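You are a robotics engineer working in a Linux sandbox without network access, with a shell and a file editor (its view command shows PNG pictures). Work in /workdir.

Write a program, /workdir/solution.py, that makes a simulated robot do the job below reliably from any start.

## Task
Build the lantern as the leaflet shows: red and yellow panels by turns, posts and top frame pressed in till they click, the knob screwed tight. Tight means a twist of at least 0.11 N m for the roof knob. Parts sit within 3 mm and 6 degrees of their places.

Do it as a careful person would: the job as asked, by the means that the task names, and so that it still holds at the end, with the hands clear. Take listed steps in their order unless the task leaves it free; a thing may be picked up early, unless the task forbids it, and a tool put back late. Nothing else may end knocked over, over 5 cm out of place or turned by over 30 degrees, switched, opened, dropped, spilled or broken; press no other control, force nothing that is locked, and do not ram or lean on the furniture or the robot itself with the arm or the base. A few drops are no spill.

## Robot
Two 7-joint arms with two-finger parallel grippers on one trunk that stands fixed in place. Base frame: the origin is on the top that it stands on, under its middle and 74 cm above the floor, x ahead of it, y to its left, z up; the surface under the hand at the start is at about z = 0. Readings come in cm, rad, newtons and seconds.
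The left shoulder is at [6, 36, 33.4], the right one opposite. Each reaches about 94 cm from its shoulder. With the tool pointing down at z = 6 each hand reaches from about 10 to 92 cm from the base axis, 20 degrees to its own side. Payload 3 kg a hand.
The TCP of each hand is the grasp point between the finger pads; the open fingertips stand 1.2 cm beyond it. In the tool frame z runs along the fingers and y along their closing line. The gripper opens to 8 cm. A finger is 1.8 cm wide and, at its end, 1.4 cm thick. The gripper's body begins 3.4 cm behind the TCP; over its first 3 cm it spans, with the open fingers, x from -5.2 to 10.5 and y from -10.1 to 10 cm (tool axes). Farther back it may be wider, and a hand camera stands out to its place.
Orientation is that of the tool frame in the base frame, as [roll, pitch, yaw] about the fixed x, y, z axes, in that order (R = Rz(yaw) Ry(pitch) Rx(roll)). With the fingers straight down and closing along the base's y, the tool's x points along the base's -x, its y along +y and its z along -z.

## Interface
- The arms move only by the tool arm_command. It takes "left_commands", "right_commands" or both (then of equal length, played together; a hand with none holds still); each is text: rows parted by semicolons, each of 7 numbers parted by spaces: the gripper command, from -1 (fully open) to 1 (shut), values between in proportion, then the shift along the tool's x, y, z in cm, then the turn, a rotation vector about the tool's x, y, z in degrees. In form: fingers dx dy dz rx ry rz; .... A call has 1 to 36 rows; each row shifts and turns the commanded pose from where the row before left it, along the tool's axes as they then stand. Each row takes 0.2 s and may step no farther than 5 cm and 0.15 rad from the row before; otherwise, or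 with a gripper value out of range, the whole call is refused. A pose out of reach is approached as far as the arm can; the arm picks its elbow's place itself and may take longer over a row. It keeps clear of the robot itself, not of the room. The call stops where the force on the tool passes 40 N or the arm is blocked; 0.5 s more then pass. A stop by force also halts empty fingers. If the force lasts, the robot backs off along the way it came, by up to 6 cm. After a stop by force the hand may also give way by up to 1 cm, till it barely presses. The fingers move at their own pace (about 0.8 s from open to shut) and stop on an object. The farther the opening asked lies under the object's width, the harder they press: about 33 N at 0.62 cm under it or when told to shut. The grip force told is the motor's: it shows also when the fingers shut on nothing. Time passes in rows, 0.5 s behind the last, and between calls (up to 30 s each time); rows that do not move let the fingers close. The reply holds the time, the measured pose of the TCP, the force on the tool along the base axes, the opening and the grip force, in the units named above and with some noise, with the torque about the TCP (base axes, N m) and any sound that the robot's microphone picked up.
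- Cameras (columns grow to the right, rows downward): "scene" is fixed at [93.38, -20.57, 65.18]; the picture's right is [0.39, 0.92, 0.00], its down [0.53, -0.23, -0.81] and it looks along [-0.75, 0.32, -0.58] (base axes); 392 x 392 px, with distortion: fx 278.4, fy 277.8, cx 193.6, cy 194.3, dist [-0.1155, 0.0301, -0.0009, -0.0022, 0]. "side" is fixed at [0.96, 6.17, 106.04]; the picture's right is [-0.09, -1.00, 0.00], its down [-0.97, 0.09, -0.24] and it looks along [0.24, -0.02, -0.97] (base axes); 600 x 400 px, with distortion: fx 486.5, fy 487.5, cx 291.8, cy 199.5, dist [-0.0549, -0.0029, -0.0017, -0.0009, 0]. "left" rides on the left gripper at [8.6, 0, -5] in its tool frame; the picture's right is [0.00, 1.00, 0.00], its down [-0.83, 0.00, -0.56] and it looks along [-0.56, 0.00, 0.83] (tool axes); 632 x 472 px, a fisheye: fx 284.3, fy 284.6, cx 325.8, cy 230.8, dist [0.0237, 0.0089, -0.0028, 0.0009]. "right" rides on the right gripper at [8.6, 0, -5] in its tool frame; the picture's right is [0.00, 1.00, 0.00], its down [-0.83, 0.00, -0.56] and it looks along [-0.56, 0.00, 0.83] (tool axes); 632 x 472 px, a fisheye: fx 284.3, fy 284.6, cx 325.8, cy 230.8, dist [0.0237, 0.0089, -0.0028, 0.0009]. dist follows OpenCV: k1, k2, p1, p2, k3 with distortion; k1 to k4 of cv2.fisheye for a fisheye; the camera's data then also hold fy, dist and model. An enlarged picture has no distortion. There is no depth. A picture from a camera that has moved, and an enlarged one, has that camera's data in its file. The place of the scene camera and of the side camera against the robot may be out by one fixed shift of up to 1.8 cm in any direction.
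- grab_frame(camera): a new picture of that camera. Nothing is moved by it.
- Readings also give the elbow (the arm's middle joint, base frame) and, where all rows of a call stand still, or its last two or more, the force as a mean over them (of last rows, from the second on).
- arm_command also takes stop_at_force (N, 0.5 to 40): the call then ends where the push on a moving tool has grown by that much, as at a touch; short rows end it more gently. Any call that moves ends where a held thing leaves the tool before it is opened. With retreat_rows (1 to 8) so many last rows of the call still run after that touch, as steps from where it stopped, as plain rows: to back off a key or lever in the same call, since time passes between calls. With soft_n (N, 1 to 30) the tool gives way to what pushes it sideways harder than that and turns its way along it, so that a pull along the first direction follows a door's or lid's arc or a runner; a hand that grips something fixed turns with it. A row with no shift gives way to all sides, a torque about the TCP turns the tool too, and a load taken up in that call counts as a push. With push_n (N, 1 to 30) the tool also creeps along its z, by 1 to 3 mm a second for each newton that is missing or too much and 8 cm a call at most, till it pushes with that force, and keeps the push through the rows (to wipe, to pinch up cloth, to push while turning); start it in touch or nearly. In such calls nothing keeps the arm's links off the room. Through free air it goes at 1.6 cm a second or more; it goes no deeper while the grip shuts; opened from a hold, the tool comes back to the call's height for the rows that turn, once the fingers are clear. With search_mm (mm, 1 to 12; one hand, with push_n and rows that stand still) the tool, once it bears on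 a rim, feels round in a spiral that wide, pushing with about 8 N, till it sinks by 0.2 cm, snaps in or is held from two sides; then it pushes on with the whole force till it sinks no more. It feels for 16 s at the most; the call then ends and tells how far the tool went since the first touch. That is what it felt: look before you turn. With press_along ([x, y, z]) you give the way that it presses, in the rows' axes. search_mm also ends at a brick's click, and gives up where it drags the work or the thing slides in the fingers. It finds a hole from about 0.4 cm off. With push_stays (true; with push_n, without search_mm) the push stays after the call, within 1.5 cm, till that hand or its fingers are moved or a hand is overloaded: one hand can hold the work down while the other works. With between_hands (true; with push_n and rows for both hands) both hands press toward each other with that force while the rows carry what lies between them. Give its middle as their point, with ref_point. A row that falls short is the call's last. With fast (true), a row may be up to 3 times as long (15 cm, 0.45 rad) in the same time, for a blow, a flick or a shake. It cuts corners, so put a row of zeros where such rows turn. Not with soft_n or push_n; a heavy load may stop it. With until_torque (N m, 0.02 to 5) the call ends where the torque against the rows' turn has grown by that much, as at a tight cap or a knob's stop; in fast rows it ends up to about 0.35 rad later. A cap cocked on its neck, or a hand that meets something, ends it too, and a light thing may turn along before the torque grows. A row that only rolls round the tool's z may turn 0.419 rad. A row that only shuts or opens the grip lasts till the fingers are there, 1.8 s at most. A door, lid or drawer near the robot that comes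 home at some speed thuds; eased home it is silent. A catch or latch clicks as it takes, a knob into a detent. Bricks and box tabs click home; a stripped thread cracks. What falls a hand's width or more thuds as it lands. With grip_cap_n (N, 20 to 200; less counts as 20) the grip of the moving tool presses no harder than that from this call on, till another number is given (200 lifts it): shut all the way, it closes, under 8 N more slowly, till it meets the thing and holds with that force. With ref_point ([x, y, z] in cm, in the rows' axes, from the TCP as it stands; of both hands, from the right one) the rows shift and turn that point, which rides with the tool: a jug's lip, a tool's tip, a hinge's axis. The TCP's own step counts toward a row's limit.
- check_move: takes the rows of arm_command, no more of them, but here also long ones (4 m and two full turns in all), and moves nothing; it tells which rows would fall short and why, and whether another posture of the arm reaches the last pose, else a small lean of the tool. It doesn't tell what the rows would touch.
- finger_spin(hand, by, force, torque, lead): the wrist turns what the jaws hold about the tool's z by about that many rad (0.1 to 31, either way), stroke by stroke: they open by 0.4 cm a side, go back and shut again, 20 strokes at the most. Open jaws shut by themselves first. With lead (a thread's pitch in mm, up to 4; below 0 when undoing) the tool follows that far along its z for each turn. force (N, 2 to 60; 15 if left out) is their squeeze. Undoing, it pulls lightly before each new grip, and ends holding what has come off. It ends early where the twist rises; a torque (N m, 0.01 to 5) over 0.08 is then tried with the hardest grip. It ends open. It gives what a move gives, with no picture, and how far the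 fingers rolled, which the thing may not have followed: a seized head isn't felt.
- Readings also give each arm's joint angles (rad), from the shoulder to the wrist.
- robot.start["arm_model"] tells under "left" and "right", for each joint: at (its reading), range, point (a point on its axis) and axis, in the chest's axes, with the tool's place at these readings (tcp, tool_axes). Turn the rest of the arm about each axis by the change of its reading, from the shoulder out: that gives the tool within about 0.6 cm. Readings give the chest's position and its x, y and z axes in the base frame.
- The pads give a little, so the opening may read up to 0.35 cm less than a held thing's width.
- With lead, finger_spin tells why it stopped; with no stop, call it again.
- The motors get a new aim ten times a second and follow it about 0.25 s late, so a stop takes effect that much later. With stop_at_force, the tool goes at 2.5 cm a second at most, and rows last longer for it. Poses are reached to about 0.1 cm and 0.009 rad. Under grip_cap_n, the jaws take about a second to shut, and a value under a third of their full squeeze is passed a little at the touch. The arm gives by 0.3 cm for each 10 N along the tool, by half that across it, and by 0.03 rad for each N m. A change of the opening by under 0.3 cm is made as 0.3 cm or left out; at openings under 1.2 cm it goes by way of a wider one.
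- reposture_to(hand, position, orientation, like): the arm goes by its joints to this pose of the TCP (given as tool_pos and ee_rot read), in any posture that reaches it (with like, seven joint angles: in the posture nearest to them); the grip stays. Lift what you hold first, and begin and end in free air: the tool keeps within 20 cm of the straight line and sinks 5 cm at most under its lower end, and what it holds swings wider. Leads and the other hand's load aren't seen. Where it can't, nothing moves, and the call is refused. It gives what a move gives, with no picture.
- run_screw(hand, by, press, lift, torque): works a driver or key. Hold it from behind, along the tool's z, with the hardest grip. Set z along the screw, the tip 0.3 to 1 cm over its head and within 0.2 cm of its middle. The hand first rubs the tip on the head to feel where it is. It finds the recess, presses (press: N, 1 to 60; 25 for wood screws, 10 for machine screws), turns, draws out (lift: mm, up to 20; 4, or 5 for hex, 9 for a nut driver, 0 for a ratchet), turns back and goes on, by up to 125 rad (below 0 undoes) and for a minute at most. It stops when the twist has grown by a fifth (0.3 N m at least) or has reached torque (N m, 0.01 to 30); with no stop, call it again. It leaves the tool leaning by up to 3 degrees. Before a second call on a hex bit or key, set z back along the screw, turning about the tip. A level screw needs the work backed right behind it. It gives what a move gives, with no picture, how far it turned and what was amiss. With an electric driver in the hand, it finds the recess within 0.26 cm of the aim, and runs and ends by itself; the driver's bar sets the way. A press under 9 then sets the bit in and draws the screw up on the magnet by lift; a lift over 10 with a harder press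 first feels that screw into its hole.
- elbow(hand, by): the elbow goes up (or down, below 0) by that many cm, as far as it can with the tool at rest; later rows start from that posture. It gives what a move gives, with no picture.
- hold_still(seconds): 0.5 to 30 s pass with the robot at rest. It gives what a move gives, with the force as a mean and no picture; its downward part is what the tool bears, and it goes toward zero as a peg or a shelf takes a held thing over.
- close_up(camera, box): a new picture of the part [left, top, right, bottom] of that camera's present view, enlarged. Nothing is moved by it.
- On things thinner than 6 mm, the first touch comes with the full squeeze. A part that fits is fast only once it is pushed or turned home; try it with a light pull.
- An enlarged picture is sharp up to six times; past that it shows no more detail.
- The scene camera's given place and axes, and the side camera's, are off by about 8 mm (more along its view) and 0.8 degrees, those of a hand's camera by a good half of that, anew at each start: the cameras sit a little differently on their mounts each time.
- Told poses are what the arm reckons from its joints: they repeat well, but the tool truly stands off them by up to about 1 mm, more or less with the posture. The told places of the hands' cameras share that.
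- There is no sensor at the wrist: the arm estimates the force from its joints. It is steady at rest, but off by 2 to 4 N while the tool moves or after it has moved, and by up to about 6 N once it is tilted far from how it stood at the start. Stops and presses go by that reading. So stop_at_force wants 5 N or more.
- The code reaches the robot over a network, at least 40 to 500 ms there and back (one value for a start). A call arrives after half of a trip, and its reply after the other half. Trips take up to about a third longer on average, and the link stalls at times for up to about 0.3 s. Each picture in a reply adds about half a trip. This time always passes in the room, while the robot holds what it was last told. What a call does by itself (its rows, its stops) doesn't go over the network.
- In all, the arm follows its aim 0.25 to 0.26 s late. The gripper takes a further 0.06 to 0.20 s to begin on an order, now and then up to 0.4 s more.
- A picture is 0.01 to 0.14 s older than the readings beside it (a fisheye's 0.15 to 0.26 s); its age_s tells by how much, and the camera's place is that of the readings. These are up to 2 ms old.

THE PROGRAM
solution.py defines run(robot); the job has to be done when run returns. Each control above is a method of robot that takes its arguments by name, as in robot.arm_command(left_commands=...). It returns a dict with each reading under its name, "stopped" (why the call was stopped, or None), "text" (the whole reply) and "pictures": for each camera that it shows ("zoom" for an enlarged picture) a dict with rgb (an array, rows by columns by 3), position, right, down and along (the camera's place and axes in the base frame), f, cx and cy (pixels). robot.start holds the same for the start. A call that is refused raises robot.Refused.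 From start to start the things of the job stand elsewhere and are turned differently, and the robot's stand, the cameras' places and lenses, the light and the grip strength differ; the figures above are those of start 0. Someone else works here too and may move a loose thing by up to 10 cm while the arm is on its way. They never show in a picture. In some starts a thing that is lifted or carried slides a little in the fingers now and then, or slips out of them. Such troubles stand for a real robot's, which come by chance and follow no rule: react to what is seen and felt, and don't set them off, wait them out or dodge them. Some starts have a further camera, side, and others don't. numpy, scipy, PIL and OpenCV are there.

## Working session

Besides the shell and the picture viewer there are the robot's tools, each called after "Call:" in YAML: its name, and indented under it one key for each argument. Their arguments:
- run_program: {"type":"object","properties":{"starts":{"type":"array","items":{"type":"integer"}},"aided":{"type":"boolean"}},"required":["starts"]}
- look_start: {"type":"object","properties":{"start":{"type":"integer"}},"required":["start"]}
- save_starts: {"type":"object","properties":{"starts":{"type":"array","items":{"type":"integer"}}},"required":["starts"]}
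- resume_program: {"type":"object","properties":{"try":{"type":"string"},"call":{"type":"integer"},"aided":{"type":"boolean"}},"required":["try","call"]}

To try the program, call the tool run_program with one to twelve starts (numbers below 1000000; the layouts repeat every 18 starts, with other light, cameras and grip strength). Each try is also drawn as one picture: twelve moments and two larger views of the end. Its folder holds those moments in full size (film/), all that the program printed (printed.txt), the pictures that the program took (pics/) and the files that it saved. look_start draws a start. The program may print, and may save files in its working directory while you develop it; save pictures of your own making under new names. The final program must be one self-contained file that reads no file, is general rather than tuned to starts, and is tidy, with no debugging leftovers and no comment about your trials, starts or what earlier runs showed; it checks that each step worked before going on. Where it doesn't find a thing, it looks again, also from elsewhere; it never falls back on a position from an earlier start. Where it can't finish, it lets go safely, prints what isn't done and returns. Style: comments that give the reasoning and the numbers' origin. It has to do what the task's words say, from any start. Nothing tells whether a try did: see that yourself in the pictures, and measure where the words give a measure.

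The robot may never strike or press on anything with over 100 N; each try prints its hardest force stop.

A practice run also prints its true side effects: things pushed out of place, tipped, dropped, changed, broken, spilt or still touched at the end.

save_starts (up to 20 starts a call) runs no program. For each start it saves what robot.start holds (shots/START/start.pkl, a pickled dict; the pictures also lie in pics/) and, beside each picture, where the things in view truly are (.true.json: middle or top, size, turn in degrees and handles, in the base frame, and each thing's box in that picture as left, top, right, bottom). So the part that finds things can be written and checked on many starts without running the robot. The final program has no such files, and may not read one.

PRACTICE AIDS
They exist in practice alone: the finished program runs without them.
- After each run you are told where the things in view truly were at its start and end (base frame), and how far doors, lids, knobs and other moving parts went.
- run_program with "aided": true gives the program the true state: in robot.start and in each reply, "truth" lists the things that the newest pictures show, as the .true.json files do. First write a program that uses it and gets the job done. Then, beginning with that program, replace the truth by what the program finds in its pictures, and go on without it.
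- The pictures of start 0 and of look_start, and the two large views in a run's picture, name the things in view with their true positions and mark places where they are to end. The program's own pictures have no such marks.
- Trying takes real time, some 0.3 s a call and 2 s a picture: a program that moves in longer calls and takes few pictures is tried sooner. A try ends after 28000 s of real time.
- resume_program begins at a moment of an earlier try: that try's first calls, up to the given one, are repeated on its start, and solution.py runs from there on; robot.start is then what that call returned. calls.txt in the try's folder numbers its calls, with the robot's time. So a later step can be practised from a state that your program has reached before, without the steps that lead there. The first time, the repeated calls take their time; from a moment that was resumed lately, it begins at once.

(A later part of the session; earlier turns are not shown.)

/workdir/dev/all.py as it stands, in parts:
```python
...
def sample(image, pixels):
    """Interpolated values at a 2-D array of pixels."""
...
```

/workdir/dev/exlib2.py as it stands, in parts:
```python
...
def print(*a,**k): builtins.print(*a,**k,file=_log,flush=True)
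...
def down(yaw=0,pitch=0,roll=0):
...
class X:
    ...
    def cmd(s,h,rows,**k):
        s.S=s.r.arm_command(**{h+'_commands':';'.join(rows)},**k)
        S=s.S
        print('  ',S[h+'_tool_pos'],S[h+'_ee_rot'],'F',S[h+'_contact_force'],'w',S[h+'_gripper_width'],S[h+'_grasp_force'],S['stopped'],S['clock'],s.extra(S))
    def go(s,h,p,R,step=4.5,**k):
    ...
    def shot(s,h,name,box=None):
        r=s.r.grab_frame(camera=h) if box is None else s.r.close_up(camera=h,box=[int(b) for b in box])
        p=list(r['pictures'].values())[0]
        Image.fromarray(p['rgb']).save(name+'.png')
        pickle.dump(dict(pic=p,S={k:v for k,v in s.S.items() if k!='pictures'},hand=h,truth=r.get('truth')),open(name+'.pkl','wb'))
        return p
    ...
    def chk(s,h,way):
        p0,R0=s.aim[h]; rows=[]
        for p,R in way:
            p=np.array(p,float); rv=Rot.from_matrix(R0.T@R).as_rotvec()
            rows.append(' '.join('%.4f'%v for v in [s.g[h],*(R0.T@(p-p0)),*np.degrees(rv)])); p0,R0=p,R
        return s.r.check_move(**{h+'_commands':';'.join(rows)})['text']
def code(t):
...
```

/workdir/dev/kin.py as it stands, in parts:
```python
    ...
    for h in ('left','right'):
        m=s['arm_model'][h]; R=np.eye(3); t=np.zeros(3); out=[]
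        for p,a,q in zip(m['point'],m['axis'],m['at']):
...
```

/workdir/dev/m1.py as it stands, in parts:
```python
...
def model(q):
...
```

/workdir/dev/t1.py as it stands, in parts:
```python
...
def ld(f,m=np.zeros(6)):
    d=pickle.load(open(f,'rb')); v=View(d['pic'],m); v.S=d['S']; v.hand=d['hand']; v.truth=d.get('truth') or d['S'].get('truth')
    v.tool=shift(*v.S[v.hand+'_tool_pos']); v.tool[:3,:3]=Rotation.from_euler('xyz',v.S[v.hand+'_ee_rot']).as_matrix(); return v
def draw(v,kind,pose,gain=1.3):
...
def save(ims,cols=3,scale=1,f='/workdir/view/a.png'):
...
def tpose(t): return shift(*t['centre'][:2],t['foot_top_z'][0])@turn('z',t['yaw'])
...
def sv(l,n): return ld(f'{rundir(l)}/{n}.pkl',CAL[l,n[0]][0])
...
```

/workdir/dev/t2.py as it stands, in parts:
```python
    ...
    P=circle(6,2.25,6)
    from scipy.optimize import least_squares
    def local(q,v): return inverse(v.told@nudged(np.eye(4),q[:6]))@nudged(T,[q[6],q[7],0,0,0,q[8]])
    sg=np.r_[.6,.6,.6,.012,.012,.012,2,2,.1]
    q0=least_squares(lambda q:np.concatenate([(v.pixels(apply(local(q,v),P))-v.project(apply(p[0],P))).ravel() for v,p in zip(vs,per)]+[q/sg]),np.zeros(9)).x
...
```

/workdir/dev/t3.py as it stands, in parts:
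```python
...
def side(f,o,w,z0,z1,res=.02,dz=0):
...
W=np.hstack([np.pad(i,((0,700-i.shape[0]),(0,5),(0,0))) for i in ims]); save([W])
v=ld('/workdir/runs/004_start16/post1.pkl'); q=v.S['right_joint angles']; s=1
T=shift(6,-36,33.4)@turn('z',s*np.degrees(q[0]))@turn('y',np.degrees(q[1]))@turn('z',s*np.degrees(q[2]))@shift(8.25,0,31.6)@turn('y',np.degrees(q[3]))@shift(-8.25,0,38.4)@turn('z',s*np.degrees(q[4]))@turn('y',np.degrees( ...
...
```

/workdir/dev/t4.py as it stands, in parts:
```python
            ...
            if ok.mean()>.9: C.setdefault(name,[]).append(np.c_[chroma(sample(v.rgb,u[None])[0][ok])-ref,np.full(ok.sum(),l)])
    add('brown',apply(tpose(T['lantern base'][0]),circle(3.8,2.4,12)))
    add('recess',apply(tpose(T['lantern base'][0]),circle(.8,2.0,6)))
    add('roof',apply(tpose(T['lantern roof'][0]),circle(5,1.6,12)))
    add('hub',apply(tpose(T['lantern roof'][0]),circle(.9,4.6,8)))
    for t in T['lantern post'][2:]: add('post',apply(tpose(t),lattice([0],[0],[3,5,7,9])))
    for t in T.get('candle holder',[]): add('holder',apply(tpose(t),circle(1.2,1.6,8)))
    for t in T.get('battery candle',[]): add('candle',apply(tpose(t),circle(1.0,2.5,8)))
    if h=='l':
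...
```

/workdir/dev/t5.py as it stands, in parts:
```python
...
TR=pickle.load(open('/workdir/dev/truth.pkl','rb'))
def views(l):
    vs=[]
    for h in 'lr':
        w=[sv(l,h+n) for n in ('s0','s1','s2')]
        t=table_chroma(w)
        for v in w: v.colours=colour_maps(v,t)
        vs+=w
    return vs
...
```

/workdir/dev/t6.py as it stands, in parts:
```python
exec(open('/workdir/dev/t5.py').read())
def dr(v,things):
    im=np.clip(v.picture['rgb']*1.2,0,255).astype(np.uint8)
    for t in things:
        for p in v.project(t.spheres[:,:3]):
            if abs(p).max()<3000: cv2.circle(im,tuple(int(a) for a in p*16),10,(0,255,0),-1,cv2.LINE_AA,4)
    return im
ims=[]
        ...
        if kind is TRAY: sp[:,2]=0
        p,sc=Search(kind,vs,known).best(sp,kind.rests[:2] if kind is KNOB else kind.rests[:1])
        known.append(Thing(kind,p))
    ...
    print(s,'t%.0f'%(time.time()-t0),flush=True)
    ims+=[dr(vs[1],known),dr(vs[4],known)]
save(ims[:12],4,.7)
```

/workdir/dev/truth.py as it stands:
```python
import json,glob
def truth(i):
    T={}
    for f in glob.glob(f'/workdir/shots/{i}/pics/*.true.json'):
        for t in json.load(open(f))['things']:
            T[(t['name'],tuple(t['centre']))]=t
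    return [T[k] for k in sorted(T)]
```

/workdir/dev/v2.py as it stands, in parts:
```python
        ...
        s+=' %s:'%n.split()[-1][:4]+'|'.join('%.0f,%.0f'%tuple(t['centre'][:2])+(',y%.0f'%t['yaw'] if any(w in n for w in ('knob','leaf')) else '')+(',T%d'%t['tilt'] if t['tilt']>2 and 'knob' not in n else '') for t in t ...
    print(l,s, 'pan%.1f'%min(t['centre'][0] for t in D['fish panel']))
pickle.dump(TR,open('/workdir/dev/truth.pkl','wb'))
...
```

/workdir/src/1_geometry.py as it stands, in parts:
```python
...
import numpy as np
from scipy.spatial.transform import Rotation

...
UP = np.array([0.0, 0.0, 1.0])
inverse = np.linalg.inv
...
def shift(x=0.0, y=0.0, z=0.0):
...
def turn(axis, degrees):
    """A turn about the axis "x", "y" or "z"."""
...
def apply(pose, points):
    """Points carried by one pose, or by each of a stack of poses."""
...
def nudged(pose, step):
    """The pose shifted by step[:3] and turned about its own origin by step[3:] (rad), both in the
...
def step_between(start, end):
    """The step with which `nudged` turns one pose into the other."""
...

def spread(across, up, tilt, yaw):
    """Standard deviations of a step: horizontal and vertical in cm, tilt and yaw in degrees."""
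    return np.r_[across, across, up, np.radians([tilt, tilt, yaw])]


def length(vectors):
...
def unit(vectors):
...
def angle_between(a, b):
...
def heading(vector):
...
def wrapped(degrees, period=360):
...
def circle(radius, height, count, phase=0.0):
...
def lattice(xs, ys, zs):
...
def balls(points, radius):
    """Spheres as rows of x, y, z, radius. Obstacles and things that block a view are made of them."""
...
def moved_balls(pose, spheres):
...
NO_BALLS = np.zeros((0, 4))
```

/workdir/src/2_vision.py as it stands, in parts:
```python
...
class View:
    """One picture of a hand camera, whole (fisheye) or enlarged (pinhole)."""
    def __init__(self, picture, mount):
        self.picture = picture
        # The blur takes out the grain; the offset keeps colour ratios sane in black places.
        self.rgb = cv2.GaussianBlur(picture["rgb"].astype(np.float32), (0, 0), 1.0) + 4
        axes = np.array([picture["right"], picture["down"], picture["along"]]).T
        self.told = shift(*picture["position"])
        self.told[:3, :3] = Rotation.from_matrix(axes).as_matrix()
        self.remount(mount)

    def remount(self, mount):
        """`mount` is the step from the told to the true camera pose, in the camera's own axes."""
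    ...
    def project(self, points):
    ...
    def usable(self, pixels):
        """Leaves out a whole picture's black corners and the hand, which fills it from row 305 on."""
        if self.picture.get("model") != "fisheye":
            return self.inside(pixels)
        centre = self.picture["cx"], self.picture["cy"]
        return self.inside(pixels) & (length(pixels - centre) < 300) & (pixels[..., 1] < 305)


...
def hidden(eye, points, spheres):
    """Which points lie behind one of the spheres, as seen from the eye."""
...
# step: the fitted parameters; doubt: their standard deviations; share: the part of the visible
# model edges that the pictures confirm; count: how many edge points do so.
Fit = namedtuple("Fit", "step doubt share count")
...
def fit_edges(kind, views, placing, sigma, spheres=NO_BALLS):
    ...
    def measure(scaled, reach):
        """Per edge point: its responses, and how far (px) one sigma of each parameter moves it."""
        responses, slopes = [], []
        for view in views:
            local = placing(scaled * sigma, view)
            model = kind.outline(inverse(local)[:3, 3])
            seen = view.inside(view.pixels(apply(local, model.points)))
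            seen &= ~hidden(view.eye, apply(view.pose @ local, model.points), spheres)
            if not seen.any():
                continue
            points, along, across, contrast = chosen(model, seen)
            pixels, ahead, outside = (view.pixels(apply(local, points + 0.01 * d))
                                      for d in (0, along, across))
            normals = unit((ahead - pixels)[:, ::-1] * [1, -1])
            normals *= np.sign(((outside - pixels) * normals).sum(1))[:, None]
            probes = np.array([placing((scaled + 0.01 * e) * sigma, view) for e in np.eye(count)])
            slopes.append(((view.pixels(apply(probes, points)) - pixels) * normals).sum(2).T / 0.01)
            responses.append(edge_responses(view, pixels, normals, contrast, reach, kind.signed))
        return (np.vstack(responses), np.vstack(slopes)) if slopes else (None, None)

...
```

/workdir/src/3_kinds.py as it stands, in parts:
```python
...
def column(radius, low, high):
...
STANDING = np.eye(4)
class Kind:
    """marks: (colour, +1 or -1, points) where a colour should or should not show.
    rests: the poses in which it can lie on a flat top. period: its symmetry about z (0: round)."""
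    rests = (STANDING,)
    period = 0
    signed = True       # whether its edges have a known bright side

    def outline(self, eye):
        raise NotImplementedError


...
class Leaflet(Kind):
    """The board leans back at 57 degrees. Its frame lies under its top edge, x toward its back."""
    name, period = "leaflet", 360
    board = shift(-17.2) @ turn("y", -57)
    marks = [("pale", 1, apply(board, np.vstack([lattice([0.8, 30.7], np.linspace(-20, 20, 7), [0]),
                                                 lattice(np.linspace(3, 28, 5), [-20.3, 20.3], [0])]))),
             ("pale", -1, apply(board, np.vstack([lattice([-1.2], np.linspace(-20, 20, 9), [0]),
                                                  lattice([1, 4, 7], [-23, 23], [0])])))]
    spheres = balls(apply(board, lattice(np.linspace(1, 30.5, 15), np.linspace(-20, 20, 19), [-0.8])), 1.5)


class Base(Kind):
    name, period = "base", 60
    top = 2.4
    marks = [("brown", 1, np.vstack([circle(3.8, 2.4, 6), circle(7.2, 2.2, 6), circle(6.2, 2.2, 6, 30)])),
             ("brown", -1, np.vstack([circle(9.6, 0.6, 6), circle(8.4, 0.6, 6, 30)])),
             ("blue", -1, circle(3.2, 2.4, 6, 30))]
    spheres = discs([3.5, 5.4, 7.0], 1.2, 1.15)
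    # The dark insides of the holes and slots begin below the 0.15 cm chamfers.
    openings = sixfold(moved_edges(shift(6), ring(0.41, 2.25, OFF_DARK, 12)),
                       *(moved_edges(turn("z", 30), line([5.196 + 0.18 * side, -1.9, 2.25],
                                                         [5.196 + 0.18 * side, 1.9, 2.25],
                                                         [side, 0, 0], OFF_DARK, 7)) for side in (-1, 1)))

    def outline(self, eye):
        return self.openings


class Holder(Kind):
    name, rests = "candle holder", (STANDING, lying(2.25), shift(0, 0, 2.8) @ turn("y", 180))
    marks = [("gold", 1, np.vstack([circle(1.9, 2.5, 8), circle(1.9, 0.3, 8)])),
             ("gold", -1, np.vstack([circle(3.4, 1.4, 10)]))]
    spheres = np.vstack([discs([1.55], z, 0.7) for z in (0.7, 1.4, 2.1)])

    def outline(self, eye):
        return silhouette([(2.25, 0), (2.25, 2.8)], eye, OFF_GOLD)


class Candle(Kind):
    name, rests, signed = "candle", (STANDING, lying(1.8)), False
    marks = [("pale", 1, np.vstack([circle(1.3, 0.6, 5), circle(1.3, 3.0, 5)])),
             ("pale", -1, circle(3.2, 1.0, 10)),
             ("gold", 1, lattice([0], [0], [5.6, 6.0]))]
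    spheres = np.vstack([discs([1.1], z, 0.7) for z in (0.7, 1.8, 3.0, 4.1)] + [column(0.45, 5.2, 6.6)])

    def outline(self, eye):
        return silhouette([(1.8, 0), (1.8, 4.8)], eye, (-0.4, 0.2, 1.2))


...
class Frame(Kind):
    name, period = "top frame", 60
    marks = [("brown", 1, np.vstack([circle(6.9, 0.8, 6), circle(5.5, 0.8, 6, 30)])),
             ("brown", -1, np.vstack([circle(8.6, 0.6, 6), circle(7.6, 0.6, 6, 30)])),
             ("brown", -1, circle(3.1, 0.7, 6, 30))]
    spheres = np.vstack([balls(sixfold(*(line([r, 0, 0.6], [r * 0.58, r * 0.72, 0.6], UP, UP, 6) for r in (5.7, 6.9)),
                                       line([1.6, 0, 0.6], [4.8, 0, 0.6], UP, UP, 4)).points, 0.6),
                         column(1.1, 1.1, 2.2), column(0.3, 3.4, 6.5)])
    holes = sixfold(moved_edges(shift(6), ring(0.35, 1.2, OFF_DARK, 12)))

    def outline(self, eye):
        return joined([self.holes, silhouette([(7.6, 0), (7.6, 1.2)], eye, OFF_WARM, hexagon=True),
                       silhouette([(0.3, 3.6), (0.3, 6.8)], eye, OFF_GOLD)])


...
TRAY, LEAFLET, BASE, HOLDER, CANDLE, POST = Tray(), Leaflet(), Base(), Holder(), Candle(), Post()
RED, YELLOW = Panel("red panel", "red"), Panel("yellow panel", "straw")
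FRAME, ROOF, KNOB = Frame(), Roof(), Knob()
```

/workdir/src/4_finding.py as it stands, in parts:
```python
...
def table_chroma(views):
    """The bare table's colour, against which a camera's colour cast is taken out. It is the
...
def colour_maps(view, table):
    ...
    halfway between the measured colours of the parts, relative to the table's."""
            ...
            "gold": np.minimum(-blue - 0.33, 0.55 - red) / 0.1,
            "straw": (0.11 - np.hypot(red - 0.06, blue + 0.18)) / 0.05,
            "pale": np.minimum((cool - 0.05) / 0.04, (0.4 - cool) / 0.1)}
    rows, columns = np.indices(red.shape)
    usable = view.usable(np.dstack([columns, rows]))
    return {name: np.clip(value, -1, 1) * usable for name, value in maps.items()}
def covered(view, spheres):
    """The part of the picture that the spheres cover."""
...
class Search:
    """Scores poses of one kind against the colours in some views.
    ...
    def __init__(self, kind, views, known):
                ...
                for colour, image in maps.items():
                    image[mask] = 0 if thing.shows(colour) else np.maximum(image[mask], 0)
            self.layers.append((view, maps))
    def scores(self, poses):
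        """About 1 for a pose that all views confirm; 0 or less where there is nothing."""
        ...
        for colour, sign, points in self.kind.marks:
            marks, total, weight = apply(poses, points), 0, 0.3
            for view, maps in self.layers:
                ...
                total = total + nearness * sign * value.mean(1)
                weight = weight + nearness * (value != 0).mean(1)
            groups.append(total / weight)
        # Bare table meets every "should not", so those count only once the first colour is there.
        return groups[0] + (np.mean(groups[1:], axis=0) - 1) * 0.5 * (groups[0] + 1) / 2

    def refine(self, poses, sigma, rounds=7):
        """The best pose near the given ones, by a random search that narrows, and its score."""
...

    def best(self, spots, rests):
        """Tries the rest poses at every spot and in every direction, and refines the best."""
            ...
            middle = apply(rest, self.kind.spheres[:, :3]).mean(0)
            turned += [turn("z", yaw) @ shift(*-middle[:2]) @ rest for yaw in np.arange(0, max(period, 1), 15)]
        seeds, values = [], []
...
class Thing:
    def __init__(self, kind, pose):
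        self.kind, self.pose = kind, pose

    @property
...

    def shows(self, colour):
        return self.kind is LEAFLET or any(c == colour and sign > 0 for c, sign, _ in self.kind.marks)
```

```bash
cd /workdir && cat > src/5_arm.py <<'E'

# ------------------------------------------------------------------------------------------------
# The hand's shape, and the arms
# ------------------------------------------------------------------------------------------------

OPEN = 8.0
SHOULDER_HEIGHT = 33.4
SHOULDERS = np.array([[6.0, 36.0], [6.0, -36.0]])
# The robot's fixed parts: the two arm pedestals, and the mast with its foot and bracket.
PEDESTALS = balls(np.vstack([lattice([6], [-36, 36], np.arange(3, 36, 4)), lattice([1], [-36, 36], [3, 8])]), 8.0)
MAST = np.vstack([column(5.5, 2, 8), column(4.0, 12, 60), balls(lattice(np.arange(-9, 6, 2), [-2.5, 0, 2.5], [11]), 2.2)])


def downward(yaw, pitch=0.0):
    """Fingers down, camera toward -x; pitched so that they lean toward +x; then yawed."""
    return turn("z", yaw) @ turn("y", 180 - pitch)


def hand_boxes(width):
    """The hand as boxes in the tool frame: rows of middle and half size."""
    inner = width / 2
    spans = [(-1.7, 1.7, -10.2, 10.2, -5.0, -3.4), (-2.3, 2.3, -10.2, 10.2, -10.3, -5.0),      # palm
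             (-5.2, -2.3, -1.7, 1.7, -8.5, -4.5), (2.3, 7.5, -1.5, 1.5, -10.3, -6.5),          # bracket
             (7.5, 11.0, -1.5, 1.5, -8.5, -4.4), (-4.4, 4.4, -4.4, 4.4, -18.0, -10.3)]         # camera, flange
    for near, far, low, high in ((0.0, 1.4, -0.9, 1.2), (0.1, 2.0, -2.0, -0.9), (0.3, 2.6, -3.4, -2.0)):
        spans += [(-0.9, 0.9, inner + near, inner + far, low, high),
                  (-0.9, 0.9, -inner - far, -inner - near, low, high)]
    spans = np.array(spans, np.float32)
    return (spans[:, ::2] + spans[:, 1::2]) / 2, (spans[:, 1::2] - spans[:, ::2]) / 2


def finger_spheres(width):
    return np.array([[x, side * (width / 2 + out), z, 0.7] for side in (-1, 1) for x in (-0.35, 0.35)
                     for out, z in ((0.7, 0.6), (0.7, -0.3), (1.2, -1.2), (1.7, -2.1), (1.9, -3.0))])


def hand_gaps(tools, width, spheres):
    """For each tool pose the least distance from the hand to the spheres; at most 10."""
    gaps = np.full(len(tools), 10.0)
    for k in range(0, len(tools), 50):
        batch = tools[k:k + 50]
        near = spheres[(length(spheres[:, None, :3] - batch[:, :3, 3]).min(1) < 22 + spheres[:, 3])]
        if len(near):
            local = apply(inverse(batch), near[:, :3]).astype(np.float32)
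            for middle, half in zip(*hand_boxes(width)):
                outside = np.maximum(np.abs(local - middle) - half, 0)
                gaps[k:k + 50] = np.minimum(gaps[k:k + 50], (np.sqrt(np.einsum("ijk,ijk->ij", outside, outside))
                                                             - near[:, 3]).min(1))
    return gaps


def lowest(tools, width):
    """The height of the hand's lowest point."""
    middles, halves = hand_boxes(width)
    return (apply(tools, middles)[..., 2] - np.abs(tools[:, 2, :3]) @ halves.T).min(1)


def sphere_gap(these, those):
    if not len(these) or not len(those):
        return np.inf
    return (cdist(these[:, :3], those[:, :3]) - these[:, 3:] - those[:, 3]).min()


def raised(pose, height):
    return shift(0, 0, height) @ pose


def rows_through(poses, fingers):
    """The command rows that lead through the poses."""
    steps = [step_between(np.eye(4), inverse(a) @ b) for a, b in zip(poses, poses[1:])]
    return [" ".join(f"{v:.4f}" for v in (fingers, *step[:3], *np.degrees(step[3:]))) for step in steps]


class Link:
    """The line to the robot. It keeps the newest readings and counts the clicks heard."""

    def __init__(self, robot):
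        self.robot, self.readings, self.clicks = robot, dict(robot.start), 0

    def call(self, control, **arguments):
        reply = getattr(self.robot, control)(**arguments)
        self.readings.update(reply)
        self.clicks += any(row.startswith("heard") and ("snap" in row or "click" in row)
                           for row in reply["text"].splitlines())
        return reply


class Arm:
    # Ranges (rad) of the joints that limit this job: shoulder lift, elbow, wrist pitch and roll.
    LIFT, ELBOW, PITCH, ROLL = 1.728, (0.105, 3.037), (-0.576, 3.124), (-3.648, 2.077)

    def __init__(self, link, name):
        self.link, self.name = link, name
        self.side = 1 if name == "left" else -1
        self.shoulder = np.array([6.0, 36.0 * self.side, SHOULDER_HEIGHT])
        self.fingers = -1.0
        self.mount, self.table = np.zeros(6), None
        self.lens = View(link.robot.start["pictures"][name], self.mount)
        self.camera = inverse(self.pose) @ self.lens.told

    def reading(self, name):
        return np.array(self.link.readings[f"{self.name}_{name}"], float)

    @property
    def pose(self):
        pose = shift(*self.reading("tool_pos"))
        pose[:3, :3] = Rotation.from_euler("xyz", self.reading("ee_rot")).as_matrix()
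        return pose

    @property
    def width(self):
        return float(self.reading("gripper_width"))

    # ---- kinematics; the link lengths are those of robot.start["arm_model"]

    @property
    def spheres(self):
        """The arm as it stands, from the shoulder to the palm."""
        flange = self.pose @ shift(0, 0, -20.7)
        wrist = flange @ turn("z", self.side * np.degrees(self.reading("joint angles")[6])) @ shift(8.8)
        bones = [self.shoulder, self.reading("elbow"), wrist[:3, 3], flange[:3, 3], apply(self.pose, -12 * UP[None])[0]]
        palm = apply(self.pose, np.vstack([lattice([0], [-8, -4, 0, 4, 8], [-6.5]), [[9, 0, -6.5], [0, 0, -2]]]))
        return np.vstack([balls(np.linspace(a, b, 6), 6.0) for a, b in zip(bones, bones[1:])] + [balls(palm, 3.0)])

    def postures(self, tools):
        """The easiest posture for each tool pose: its strain (infinite if there is none), the
        wrist's roll, and points along the wrist and forearm. With the roll given, the other joints
        follow in closed form, so all rolls are tried."""
        rolls = np.linspace(*self.ROLL, 67)[1:-1]
        wrists = tools[:, None] @ np.array([shift(0, 0, -20.7) @ turn("z", self.side * np.degrees(roll)) @ shift(8.8)
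                                            for roll in rolls])
        axes, centres = wrists[..., :3, :3], wrists[..., :3, 3]
        x, y, z = np.einsum("nkij,nki->jnk", axes, self.shoulder - centres)
        upper, fore = np.hypot(8.25, 31.6), np.hypot(8.25, 38.4)
        with np.errstate(invalid="ignore"):
            elbow = (np.arctan(8.25 / 31.6) + np.arctan(8.25 / 38.4)
                     + np.arccos((x * x + y * y + z * z - upper ** 2 - fore ** 2) / (2 * upper * fore)))
            out = 8.25 * (1 - np.cos(elbow)) + 31.6 * np.sin(elbow)
            back = -8.25 * np.sin(elbow) - 31.6 * np.cos(elbow) - 38.4
            twist = -np.arcsin(y / out)
        pitch = (np.arctan2(out * np.cos(twist), back) - np.arctan2(x, z) + 1.5) % (2 * np.pi) - 1.5
        across = 8.25 * np.cos(twist)
        local = np.stack([across * np.cos(pitch) + 38.4 * np.sin(pitch), -8.25 * np.sin(twist),
                          across * np.sin(pitch) - 38.4 * np.cos(pitch)], -1)
        elbows = centres + np.einsum("nkij,nkj->nki", axes, local)
        rise = (elbows[..., 2] - SHOULDER_HEIGHT) / upper
        spare = np.minimum.reduce([self.ELBOW[1] - elbow, elbow - 0.6, pitch - self.PITCH[0], self.PITCH[1] - pitch,
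                                   np.broadcast_to(np.minimum(rolls - self.ROLL[0], self.ROLL[1] - rolls), x.shape),
                                   rise + 0.1])
        strain = 3 * np.clip(1 - spare / 0.4, 0, 1) ** 2 + 0.4 * twist ** 2 + 0.6 * (1 - rise)
        strain = np.where(spare > 0, strain, np.inf)
        best = np.arange(len(tools)), np.argmin(strain, 1)
        wrist, flange = centres[best], apply(tools, -20.7 * UP[None])[:, 0]
        links = [flange, (flange + wrist) / 2] + [wrist + part * (elbows[best] - wrist) for part in (0, 0.15, 0.3, 0.5)]
        return strain[best], rolls[best[1]], np.nan_to_num(np.stack(links, 1))

    def attitude(self, pose, roll):
        """The pose as position, lean and yaw. The yaw counts on past a half turn as the wrist's roll
        does, so that going straight between two attitudes never crosses the roll's end stop."""
        axis = np.cross(-UP, pose[:3, 2])
        lean = unit(axis) * np.radians(angle_between(-UP, pose[:3, 2]))
        yaw = heading(Rotation.from_rotvec(-lean).apply(-pose[:3, 0]))
        expected = heading(pose[:3, 3] - self.shoulder) + self.side * np.degrees(roll)
        return np.r_[pose[:3, 3], lean, expected + wrapped(yaw - expected)]

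    def route(self, start, goal, height, roll=None):
        """Poses from start to goal: straight up, out into the open, across, and straight down.
        The hand turns only in the open, where it is far from the pedestals and the mast."""
        rolls = self.postures(np.array([start, goal]))[1]
        ends = [self.attitude(start, rolls[0] if roll is None else roll), self.attitude(goal, rolls[1])]
        lifted, free = [end.copy() for end in ends], [end.copy() for end in ends]
        for up, out in zip(lifted, free):
            up[2] = out[2] = max(up[2], height)
            out[:2] = np.clip(up[0], 32, 52), self.side * np.clip(self.side * up[1], -18, 66)
        steps = 1 + int(max(abs(ends[1][6] - ends[0][6]) / 40, np.degrees(length(ends[1][3:6] - ends[0][3:6])) / 25))
        if abs(ends[1][6] - ends[0][6]) < 10 and length(ends[1][:2] - ends[0][:2]) < 12 and steps == 1:
            free = lifted
        keys = [ends[0], lifted[0], *np.linspace(*free, steps + 1), lifted[1], ends[1]]
        keys = [key for key, before in zip(keys[1:], keys) if np.abs(key - before).max() > 1e-6]
        return [nudged(downward(key[6]), key[:6]) for key in keys]

    # ---- moving

    def reaches(self, path):
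        """Asks the robot, whose own reckoning of its joints and its body has the last word."""
        try:
            rows = ";".join(rows_through([self.pose, *path], self.fingers))
            return "fall short" not in self.link.call("check_move", **{f"{self.name}_commands": rows})["text"]
        except self.link.robot.Refused:
            return False

    def follow(self, path, **options):
        """Goes through the poses; returns why the robot stopped, or None. The rows start from the
        measured pose, so each move also takes out the error that the one before left."""
        rows = rows_through(subdivided([self.pose, *path], 4.5, 7.5), self.fingers)
        for k in range(0, len(rows), 36):
            reply = self.link.call("arm_command", **{f"{self.name}_commands": ";".join(rows[k:k + 36])}, **options)
            if reply["stopped"]:
                return reply["stopped"]
        return None

    def settle(self, pose, within=0.035):
        """Joint friction leaves a move up to 0.1 cm short; small corrections take that out."""
        for _ in range(4):
            error = step_between(self.pose, pose)
            if length(error[:3]) < within and length(error[3:]) < 0.005:
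                break
            self.follow([pose])

    def set_width(self, width):
        self.fingers = 1 - width / 4
        self.follow([self.pose])

    # ---- looking

    def picture(self, reply, name, blockers):
        view = View(reply["pictures"][name], self.mount)
        view.blockers = np.vstack([moved_balls(self.pose, finger_spheres(self.width)), blockers])
        return view

    def glance(self, blockers=NO_BALLS):
        return self.picture(self.link.call("grab_frame", camera=self.name), self.name, blockers)

    def zoom(self, points, blockers=NO_BALLS):
        """An enlarged picture that just holds the points. 105 px is the sixfold enlargement."""
        pixels = self.lens.pixels(apply(inverse(self.pose @ self.camera @ nudged(np.eye(4), self.mount)), points))
        size = np.array(self.lens.rgb.shape[1::-1])
        low, high = np.clip(pixels.min(0), 0, size), np.clip(pixels.max(0), 0, size)
        half = np.clip((high - low).max() / 2 + 15, 53, 190)
        middle = np.clip((low + high) / 2, half, size - half)
        box = [int(v) for v in (*(middle - half), *(middle + half))]
        return self.picture(self.link.call("close_up", camera=self.name, box=box), "zoom", blockers)
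E
python3 - <<'E'
s=open('/workdir/src/1_geometry.py').read()
s=s.replace("from scipy.spatial.transform import Rotation","from scipy.optimize import least_squares\nfrom scipy.spatial.distance import cdist\nfrom scipy.spatial.transform import Rotation")
s=s.replace('''def spread(across''','''def subdivided(poses, distance, degrees):
    """The poses with so many put in between that no step is longer than the limits."""
    out = [poses[0]]
    for start, end in zip(poses, poses[1:]):
        step = step_between(start, end)
        count = 1 + int(max(length(step[:3]) / distance, np.degrees(length(step[3:])) / degrees))
        out += list(nudged(start, np.outer(np.arange(1, count + 1) / count, step)))
    return np.array(out)


def spread(across''')
open('/workdir/src/1_geometry.py','w').write(s)
s=open('/workdir/src/2_vision.py').read()
s=s.replace('''"""Leaves out a whole picture's black corners and the hand, which fills it from row 305 on."""''','''"""Leaves out a whole picture's black corners and the palm, which fills it from row 410 on."""''').replace("(pixels[..., 1] < 305)","(pixels[..., 1] < 410)")
s=s.replace('''        self.remount(mount)

''','''        self.blockers = NO_BALLS        # parts of the robot that stand in the picture
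        self.remount(mount)

''')
s=s.replace("hidden(view.eye, apply(view.pose @ local, model.points), spheres)","hidden(view.eye, apply(view.pose @ local, model.points), np.vstack([spheres, view.blockers]))")
open('/workdir/src/2_vision.py','w').write(s)
s=open('/workdir/src/4_finding.py').read()
s=s.replace('''            "straw":''','''            "amber": (-blue - 0.14) / 0.08,
            "straw":''')
s=s.replace("usable = view.usable(np.dstack([columns, rows]))","usable = view.usable(np.dstack([columns, rows])) & ~covered(view, view.blockers)")
s=s.replace('''        # Bare table meets every "should not", so those count only once the first colour is there.
        return groups[0] + (np.mean(groups[1:], axis=0) - 1) * 0.5 * (groups[0] + 1) / 2''','''        # Bare table meets every "should not", so the worst group of marks counts for half.
        return (np.min(groups, axis=0) + np.mean(groups, axis=0)) / 2''')
s=s.replace('''    def best(self, spots, rests):''','''    def best(self, spots, rests, yaws=None):''').replace("for yaw in np.arange(0, max(period, 1), 15)]","\n                       for yaw in yaws or np.arange(0, max(period, 1), 15)]").replace("@ rest \n","@ rest\n")
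s=s.replace('''        return self.kind is LEAFLET or any(c == colour and sign > 0 for c, sign, _ in self.kind.marks)''','''        own = [name for name, sign, _ in self.kind.marks if sign > 0]
        return self.kind is LEAFLET or colour in own or colour == "amber"''')
open('/workdir/src/4_finding.py','w').write(s)
s=open('/workdir/src/3_kinds.py').read()
s=s.replace('''    marks = [("pale", 1, np.vstack([circle(1.3, 0.6, 5), circle(1.3, 3.0, 5)])),
             ("pale", -1, circle(3.2, 1.0, 10)),
             ("gold", 1, lattice([0], [0], [5.6, 6.0]))]''','''    # The body hardly differs from the table in colour, so the small flame has to give it away.
    marks = [("amber", 1, lattice([0], [0], [5.5, 5.9])),
             ("amber", -1, np.vstack([circle(1.4, 5.0, 8), circle(1.2, 1.0, 4)]))]''')
s=s.replace('''    spheres = balls(apply(board, lattice(np.linspace(1, 30.5, 15), np.linspace(-20, 20, 19), [-0.8])), 1.5)''','''    spheres = balls(np.vstack([apply(board, lattice(np.linspace(1, 30.5, 15), np.linspace(-20, 20, 19), [-0.8])),
                               lattice(np.arange(-15, 2, 2.2), np.linspace(-20, 20, 19), [-1.0])]), 1.5)''')
open('/workdir/src/3_kinds.py','w').write(s)
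s=open('/workdir/dev/t5.py').read()
s=s.replace("        t=table_chroma(w)\n","        t=table_chroma(w)\n        for v in w: v.blockers=np.vstack([moved_balls(v.tool,finger_spheres(8)),PEDESTALS,MAST])\n")
open('/workdir/dev/t5.py','w').write(s)
s=open('/workdir/dev/t6.py').read()
s=s.replace("else kind.rests[:1])","else kind.rests[:1],(-10,0,10) if kind in(TRAY,LEAFLET) else None)").replace("for p in v.project(t.spheres[:,:3])","for p in v.project(np.vstack([t.spheres,MAST])[:,:3])")
s=s.replace("ims+=[dr(vs[1],known),dr(vs[4],known)]","ims+=[dr(vs[1+l%2],known)]").replace("save(ims[:12],4,.7)","save(ims[:18],5,.6)")
open('/workdir/dev/t6.py','w').write(s)
E
python3 dev/t6.py $(seq 0 17)
```

```text
0 tray 0.59 (28 -20 y-1) tray 0.50 (30 31 y1) flet 0.69 (62 4 y2) roof 0.59 e0.2 base 0.78 e0.4 rame 0.66 (35 26 y33) lder 0.41 e0.7 knob 0.58 (17 -21 y77) ndle 0.70 e50.7 t6
1 tray 0.63 (38 -26 y-2) tray 0.55 (39 28 y-1) flet 0.59 (73 -4 y-3) roof 0.60 e0.4 base 0.77 e0.3 rame 0.67 (44 23 y29) lder 0.54 e0.5 knob 0.53 (20 -20 y41) ndle 0.55 e0.8 t7
2 tray 0.66 (32 -25 y-2) tray 0.62 (35 26 y-0) flet 0.56 (66 -1 y-0) roof 0.55 e0.4 base 0.82 e0.1 rame 0.80 (40 21 y31) lder 0.68 e0.2 knob 0.50 (20 -26 y23) ndle 0.68 e34.3 t7
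3 tray 0.52 (33 -26 y-1) tray 0.48 (33 25 y0) flet 0.59 (66 -2 y1) roof 0.59 e0.4 base 0.73 e0.0 rame 0.54 (37 21 y15) lder 0.50 e0.3 knob 0.53 (37 21 y72) ndle 0.55 e73.5 t7
4 tray 0.62 (38 -36 y-1) tray 0.72 (40 16 y0) flet 0.72 (72 -9 y1) roof 0.71 e0.5 base 0.84 e0.1 rame 0.87 (45 11 y29) lder 0.79 e0.2 knob 0.60 (22 -37 y160) ndle 0.81 e0.1 t8
5 tray 0.58 (38 -35 y-1) tray 0.63 (39 17 y0) flet 0.57 (73 -10 y-2) roof 0.72 e0.2 base 0.79 e0.3 rame 0.82 (42 11 y1) lder 0.73 e0.3 knob 0.55 (20 -36 y-137) ndle 0.52 e33.9 t5
6 tray 0.57 (33 -26 y1) tray 0.56 (35 26 y0) flet 0.75 (67 1 y-0) roof 0.64 e0.0 base 0.79 e0.3 rame 0.63 (40 21 y31) lder 0.64 e0.2 knob 0.51 (21 -27 y-8) ndle 0.70 e15.4 t8
7 tray 0.62 (33 -31 y-0) tray 0.70 (35 21 y0) flet 0.70 (66 -6 y0) roof 0.64 e0.4 base 0.87 e0.2 rame 0.85 (40 16 y28) lder 0.77 e0.3 knob 0.59 (13 -23 y-38) ndle 0.72 e36.0 t6
8 tray 0.73 (33 -21 y-0) tray 0.63 (34 31 y1) flet 0.75 (66 4 y1) roof 0.61 e0.4 base 0.87 e0.1 rame 0.88 (39 26 y29) lder 0.77 e0.1 knob 0.63 (11 -11 y-56) ndle 0.69 e12.8 t7
9 tray 0.69 (28 -21 y-1) tray 0.60 (30 31 y-0) flet 0.69 (62 6 y1) roof 0.56 e0.5 base 0.87 e0.3 rame 0.83 (35 26 y29) lder 0.69 e0.2 knob 0.64 (17 -19 y-64) ndle 0.80 e0.4 t7
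10 tray 0.49 (28 -20 y-1) tray 0.50 (30 31 y1) flet 0.61 (62 3 y1) roof 0.55 e0.3 base 0.72 e0.4 rame 0.66 (34 24 y11) lder 0.59 e0.4 knob 0.54 (34 24 y-175) ndle 0.83 e0.2 t5
11 tray 0.66 (38 -20 y1) tray 0.65 (40 31 y1) flet 0.71 (72 5 y1) roof 0.59 e0.5 base 0.80 e0.3 rame 0.84 (45 26 y31) lder 0.71 e0.2 knob 0.59 (17 -9 y177) ndle 0.71 e0.5 t7
12 tray 0.69 (33 -26 y0) tray 0.62 (33 27 y-5) flet 0.65 (66 -2 y0) roof 0.58 e0.5 base 0.86 e0.2 rame 0.87 (38 22 y24) lder 0.59 e0.2 knob 0.64 (14 -13 y-12) ndle 0.73 e32.2 t6
13 tray 0.59 (38 -31 y-1) tray 0.64 (40 21 y-0) flet 0.64 (73 -9 y-1) roof 0.69 e0.6 base 0.85 e0.5 rame 0.71 (44 19 y-1) lder 0.68 e0.1 knob 0.60 (16 -21 y176) ndle 0.51 e44.6 t8
14 tray 0.64 (33 -36 y1) tray 0.70 (35 16 y0) flet 0.65 (67 -10 y0) roof 0.69 e0.6 base 0.81 e0.1 rame 0.84 (40 11 y30) lder 0.75 e0.2 knob 0.56 (5 -22 y2) ndle 0.80 e0.2 t8
15 tray 0.50 (38 -31 y-1) tray 0.51 (40 21 y1) flet 0.67 (72 -7 y0) roof 0.66 e0.4 base 0.82 e0.6 rame 0.63 (44 16 y47) lder 0.39 e0.2 knob 0.53 (15 -25 y79) ndle 0.50 e48.2 t7
16 tray 0.64 (38 -25 y-1) tray 0.62 (38 26 y1) flet 0.64 (72 -1 y1) roof 0.60 e0.5 base 0.87 e0.1 rame 0.88 (43 21 y32) lder 0.81 e0.2 knob 0.64 (26 -25 y82) ndle 0.71 e16.6 t6
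17 tray 0.56 (28 -31 y-1) tray 0.74 (30 21 y1) flet 0.71 (61 -6 y-1) roof 0.63 e0.5 base 0.85 e0.2 rame 0.89 (35 16 y31) lder 0.73 e0.1 knob 0.62 (16 -30 y28) ndle 0.62 e27.4 t8
```

```bash
cd /workdir && cat > dev/v3.py <<'E'
exec(open('/workdir/dev/t1.py').read())
ims=[]
for l,n,c in ((3,'ls1',(37,21)),(10,'ls1',(34,24)),(5,'ls1',(42,11)),(13,'ls1',(44,19))):
    v=sv(l,n); u=v.project(np.array([[*c,2.]]))[0].astype(int)
    ims.append(cv2.resize(np.clip(v.picture['rgb']*1.3,0,255).astype(np.uint8)[max(0,u[1]-90):u[1]+90,u[0]-90:u[0]+90],None,fx=2.4,fy=2.4,interpolation=cv2.INTER_CUBIC))
for l in (3,10): 
    for n in ('rs1','rs2'): ims.append(np.clip(sv(l,n).picture['rgb']*1.3,0,255).astype(np.uint8)[:432,100:532])
save(ims,4)
E
python3 dev/v3.py
```

```text
(no output)
```

View /workdir/view/a.png

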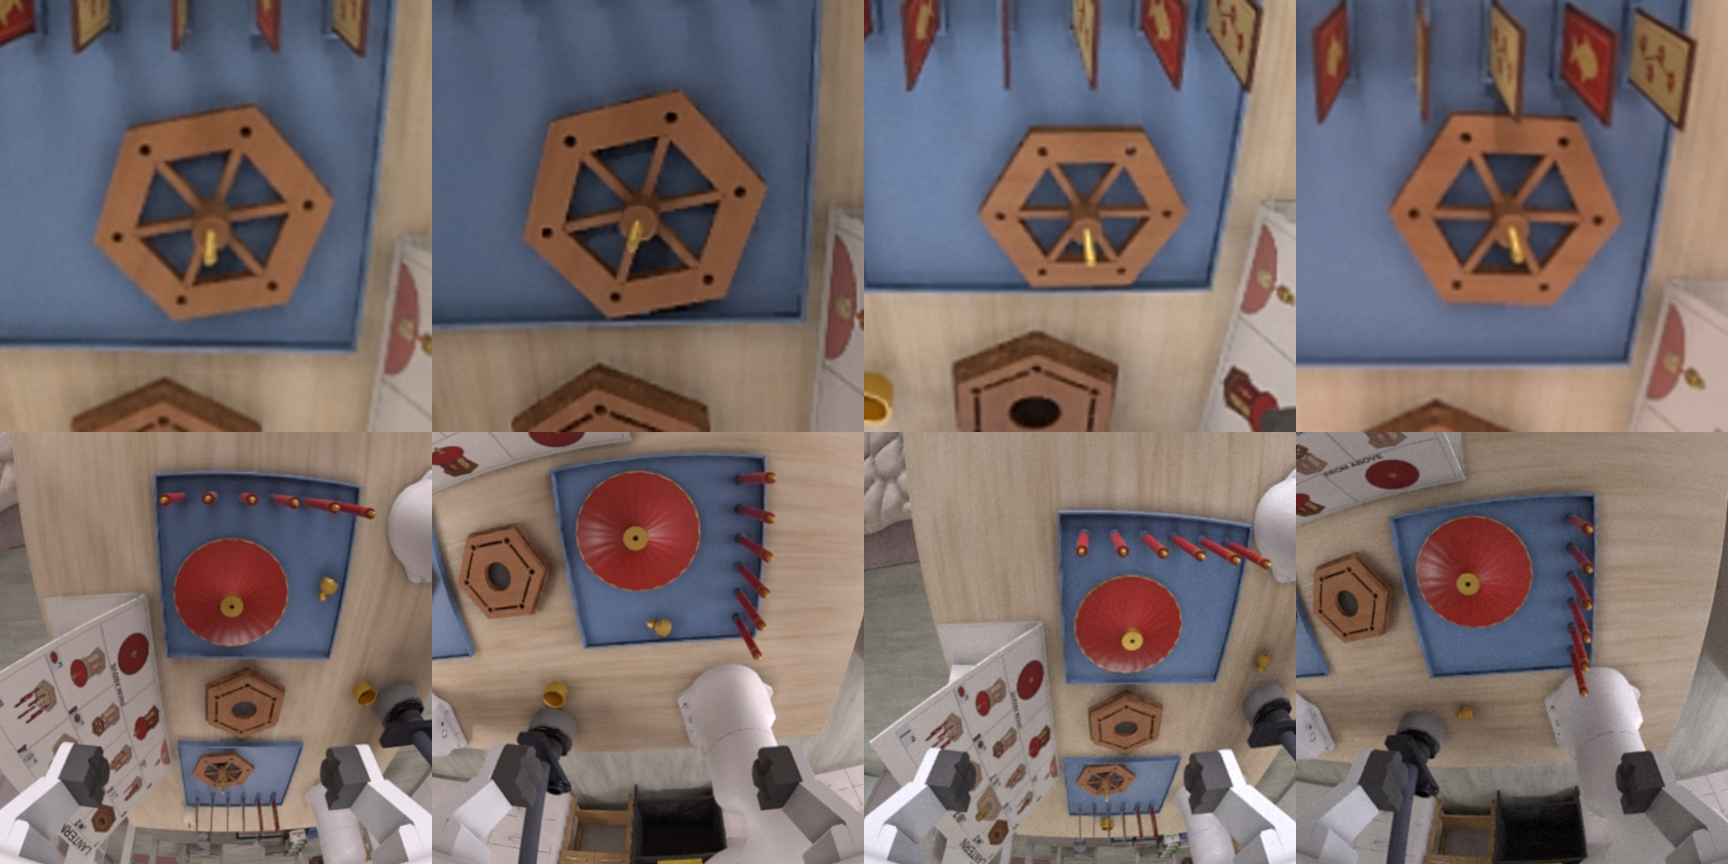

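```bash
cd /workdir && python3 - <<'E'
s=open('/workdir/src/4_finding.py').read()
s=s.replace("weight = weight + nearness * (value != 0).mean(1)","weight = weight + nearness * (0.25 + 0.75 * (value != 0).mean(1))").replace("apply(poses, points), 0, 0.3","apply(poses, points), 0, 0.1")
s=s.replace("image[mask] = 0 if thing.shows(colour) else","image[mask] = 0 if colour in thing.kind.colours else")
s=s[:s.index("\n    def shows(self")]
s=s.replace('''    def __init__(self, kind, pose):
        self.kind, self.pose = kind, pose
''','''    def __init__(self, kind, pose, racked=False):
        self.kind, self.pose = kind, pose
        self.racked = racked        # it stands in a socket or slot of a tray
        self.seat = None            # the seat in the lantern that it has taken
''')
s+='''

class Table:
    """What is known to stand on the table."""
    AREA = (-8, 70), (-64, 64)      # as far as the arms can work

    def __init__(self):
        self.things = []
        self.stands = {POST: [], RED: [], YELLOW: []}     # the trays' sockets and slots

    def of(self, kind):
        return [thing for thing in self.things if thing.kind is kind]

    def spheres(self, *without):
        return np.vstack([NO_BALLS] + [thing.spheres for thing in self.things if thing not in without])

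    def floor(self, points):
        """The height of the top under each point: a tray's floor or the table."""
        heights = np.zeros(len(points))
        for tray in self.of(TRAY):
            heights[np.all(np.abs(apply(inverse(tray.pose), points)[:, :2]) < TRAY.half, 1)] = TRAY.floor
        return heights

    def spots(self, xs, ys, step):
        points = lattice(np.arange(*xs, step), np.arange(*ys, step), [0])
        return points + self.floor(points)[:, None] * UP

    def search(self, kind, views, *without):
        return Search(kind, views, [thing for thing in self.things if thing not in without])

    def find(self, kind, views, area=AREA, rests=None, yaws=None, without=()):
        """The likeliest pose of a thing of this kind, and its score."""
        step = np.clip(np.ptp(kind.marks[0][2], axis=0).max() / 7, 0.8, 2.5)
        spots = self.spots(*area, step) * [1, 1, kind is not TRAY]
        return self.search(kind, views, *without).best(spots, rests or kind.rests, yaws)

    def read_racks(self, views):
        """Each tray has a row of six places, 4.2 cm apart, along one of its long sides."""
        def rows(offset):
            return [np.array([tray.pose @ shift(4.2 * (k - 2.5), side * offset, TRAY.floor) @ turn("z", 90)
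                              for k in range(6)]) for tray in self.of(TRAY) for side in (-1, 1)]

        search = self.search(POST, views)
        sockets = max(rows(10.75), key=lambda row: search.scores(row).sum())
        self.things += [Thing(POST, pose, racked=True) for pose in sockets]
        searches = self.search(RED, views), self.search(YELLOW, views)
        slots = max(rows(9.75), key=lambda row: np.maximum(*(s.scores(row) for s in searches)).sum())
        # Only a panel's top shows past its neighbours, and only where it is seen from the side.
        votes, tops = np.zeros(6), apply(slots, lattice([-1.4, -0.7, 0.7, 1.4], [0], [8.5, 9.2, 9.9]))
        for view in views:
            sight = tops.mean(1) - view.eye
            facing = np.abs(unit(sight) @ slots[0][:3, 1]) * (40 / length(sight)) ** 2
            votes += facing * sample(view.colours["red"] - view.colours["straw"], view.project(tops)).mean(1)
        self.things += [Thing(RED if vote > np.median(votes) else YELLOW, pose, racked=True)
                        for pose, vote in zip(slots, votes)]
        self.stands = {POST: list(sockets), RED: list(slots), YELLOW: list(slots)}
'''
open('/workdir/src/4_finding.py','w').write(s)
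s=open('/workdir/src/3_kinds.py').read()
s=s.replace('''    rests: the poses in which''','''    colours: all that it shows, so that no other thing is found in it.
    rests: the poses in which''')
s=s.replace('''    rests = (STANDING,)
''','''    colours = ("red", "brown", "gold", "amber", "straw")
    rests = (STANDING,)
''')
s=s.replace('''    name, period = "base", 60
''','''    name, period, colours = "base", 60, ("brown", "amber")
''')
s=s.replace('''    name, period = "top frame", 60
''','''    name, period, colours = "top frame", 60, ("brown", "gold", "amber")
''')
open('/workdir/src/3_kinds.py','w').write(s)
E
cat > dev/t6.py <<'E'
exec(open('/workdir/dev/t5.py').read())
def dr(v,things):
    im=np.clip(v.picture['rgb']*1.2,0,255).astype(np.uint8)
    for t in things:
        for p in v.project(np.vstack([t.spheres,MAST])[:,:3]):
            if abs(p).max()<3000: cv2.circle(im,tuple(int(a) for a in p*16),10,(0,255,0),-1,cv2.LINE_AA,4)
    return im
ims=[]; W={}
for l in map(int,sys.argv[1:]):
    vs=views(l); tb=Table(); s=str(l); t0=time.time()
    for kind,area,name in ((TRAY,((15,50),(-50,0)),None),(TRAY,((15,50),(0,50)),None),(LEAFLET,((50,90),(-30,30)),None),(ROOF,tb.AREA,'lantern roof'),(BASE,tb.AREA,'lantern base'),(FRAME,tb.AREA,None),(HOLDER,tb.AREA,'candle holder'),(KNOB,tb.AREA,None),(CANDLE,tb.AREA,'battery candle')):
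        p,sc=tb.find(kind,vs,area,kind.rests[:2] if kind is KNOB else kind.rests[:1],(-10,0,10) if kind in(TRAY,LEAFLET) else None)
        tb.things.append(Thing(kind,p))
        if kind is FRAME:
            tb.read_racks(vs); s+=' '+''.join(t.kind.name[0] for t in tb.things[-6:])
            for k,n in ((POST,['lantern post']),(RED,['fish panel'])):
                s+=' %.1f'%cdist([t.middle for t in tb.of(k)],[t['centre'] for m in n for t in TR[l][m]]).min(1).max()
        if kind in (HOLDER,KNOB,CANDLE):
            s+=' %s %.2f'%(kind.name[-4:],sc)
            s+=' e%.1f'%length(p[:2,3]-TR[l][name][0]['centre'][:2]) if name else ''
            s+=' (%.0f %.0f)'%tuple(p[:2,3])
    p=tpose(TR[l]['battery candle'][0])
    print(s,'true %.2f'%tb.search(CANDLE,vs,tb.things[-1]).refine(p[None],spread(.3,0,0,0))[1],'t%.0f'%(time.time()-t0),flush=True)
    ims+=[dr(vs[1+l%2],tb.things)]; W[l]=[(t.kind.name,t.pose) for t in tb.things]
save(ims[:18],5,.6); pickle.dump(W,open('/workdir/dev/worlds.pkl','wb'))
E
python3 dev/t6.py $(seq 0 17)
```

```text
0 rryyry 0.3 0.6 lder 0.38 e0.7 (1 24) knob 0.61 (17 -21) ndle 0.59 e0.6 (10 21) true 0.59 t10
1 rryyry 0.9 0.6 lder 0.58 e0.5 (26 2) knob 0.56 (20 -20) ndle 0.56 e0.8 (17 4) true 0.56 t12
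2 rryyry 0.3 0.6 lder 0.71 e0.2 (15 10) knob 0.54 (20 -25) ndle 0.73 e0.2 (19 1) true 0.73 t12
3 rryyry 0.4 1.1 lder 0.48 e0.5 (10 -3) knob 0.37 (22 -24) ndle 0.48 e35.5 (35 11) true 0.40 t13
4 rryyry 0.6 0.3 lder 0.83 e0.2 (25 -7) knob 0.58 (22 -37) ndle 0.79 e0.1 (12 11) true 0.80 t12
5 rryyry 0.4 0.3 lder 0.77 e0.2 (23 -10) knob 0.53 (20 -36) ndle 0.90 e0.3 (18 15) true 0.88 t6
6 rryyry 0.4 0.2 lder 0.62 e0.2 (61 41) knob 0.53 (21 -27) ndle 0.72 e0.1 (13 25) true 0.72 t5
7 rryyry 0.1 0.2 lder 0.82 e0.3 (23 43) knob 0.55 (13 -23) ndle 0.87 e0.1 (17 -5) true 0.86 t10
8 rryyry 0.1 0.3 lder 0.71 e0.1 (10 22) knob 0.62 (11 -11) ndle 0.90 e0.1 (27 28) true 0.90 t6
9 rryyry 0.6 0.4 lder 0.65 e0.2 (9 20) knob 0.66 (17 -19) ndle 0.77 e0.3 (13 -1) true 0.76 t9
10 rryyry 0.7 0.4 lder 0.58 e0.4 (32 52) knob 0.35 (6 -13) ndle 0.74 e0.1 (57 30) true 0.70 t11
11 rryyry 0.7 0.4 lder 0.76 e0.2 (20 13) knob 0.62 (17 -9) ndle 0.69 e0.4 (18 40) true 0.68 t14
12 rryyry 0.2 0.4 lder 0.53 e0.2 (5 8) knob 0.66 (14 -13) ndle 0.21 e23.4 (39 -9) true 0.91 t9
13 rryyry 0.3 0.4 lder 0.71 e0.1 (18 18) knob 0.59 (16 -21) ndle 0.54 e0.6 (20 -1) true 0.53 t7
14 rryyry 0.3 0.2 lder 0.59 e0.3 (57 15) knob 0.53 (5 -22) ndle 0.78 e0.2 (12 8) true 0.78 t7
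15 rryyry 0.4 0.4 lder 0.41 e0.2 (30 17) knob 0.49 (15 -25) ndle 0.46 e0.8 (15 -0) true 0.45 t12
16 rryyry 0.3 0.2 lder 0.86 e0.2 (26 -2) knob 0.67 (26 -25) ndle 0.73 e0.4 (15 24) true 0.73 t9
17 rryyry 0.4 0.3 lder 0.82 e0.1 (43 38) knob 0.60 (16 -30) ndle 0.63 e0.6 (-0 11) true 0.63 t9
```

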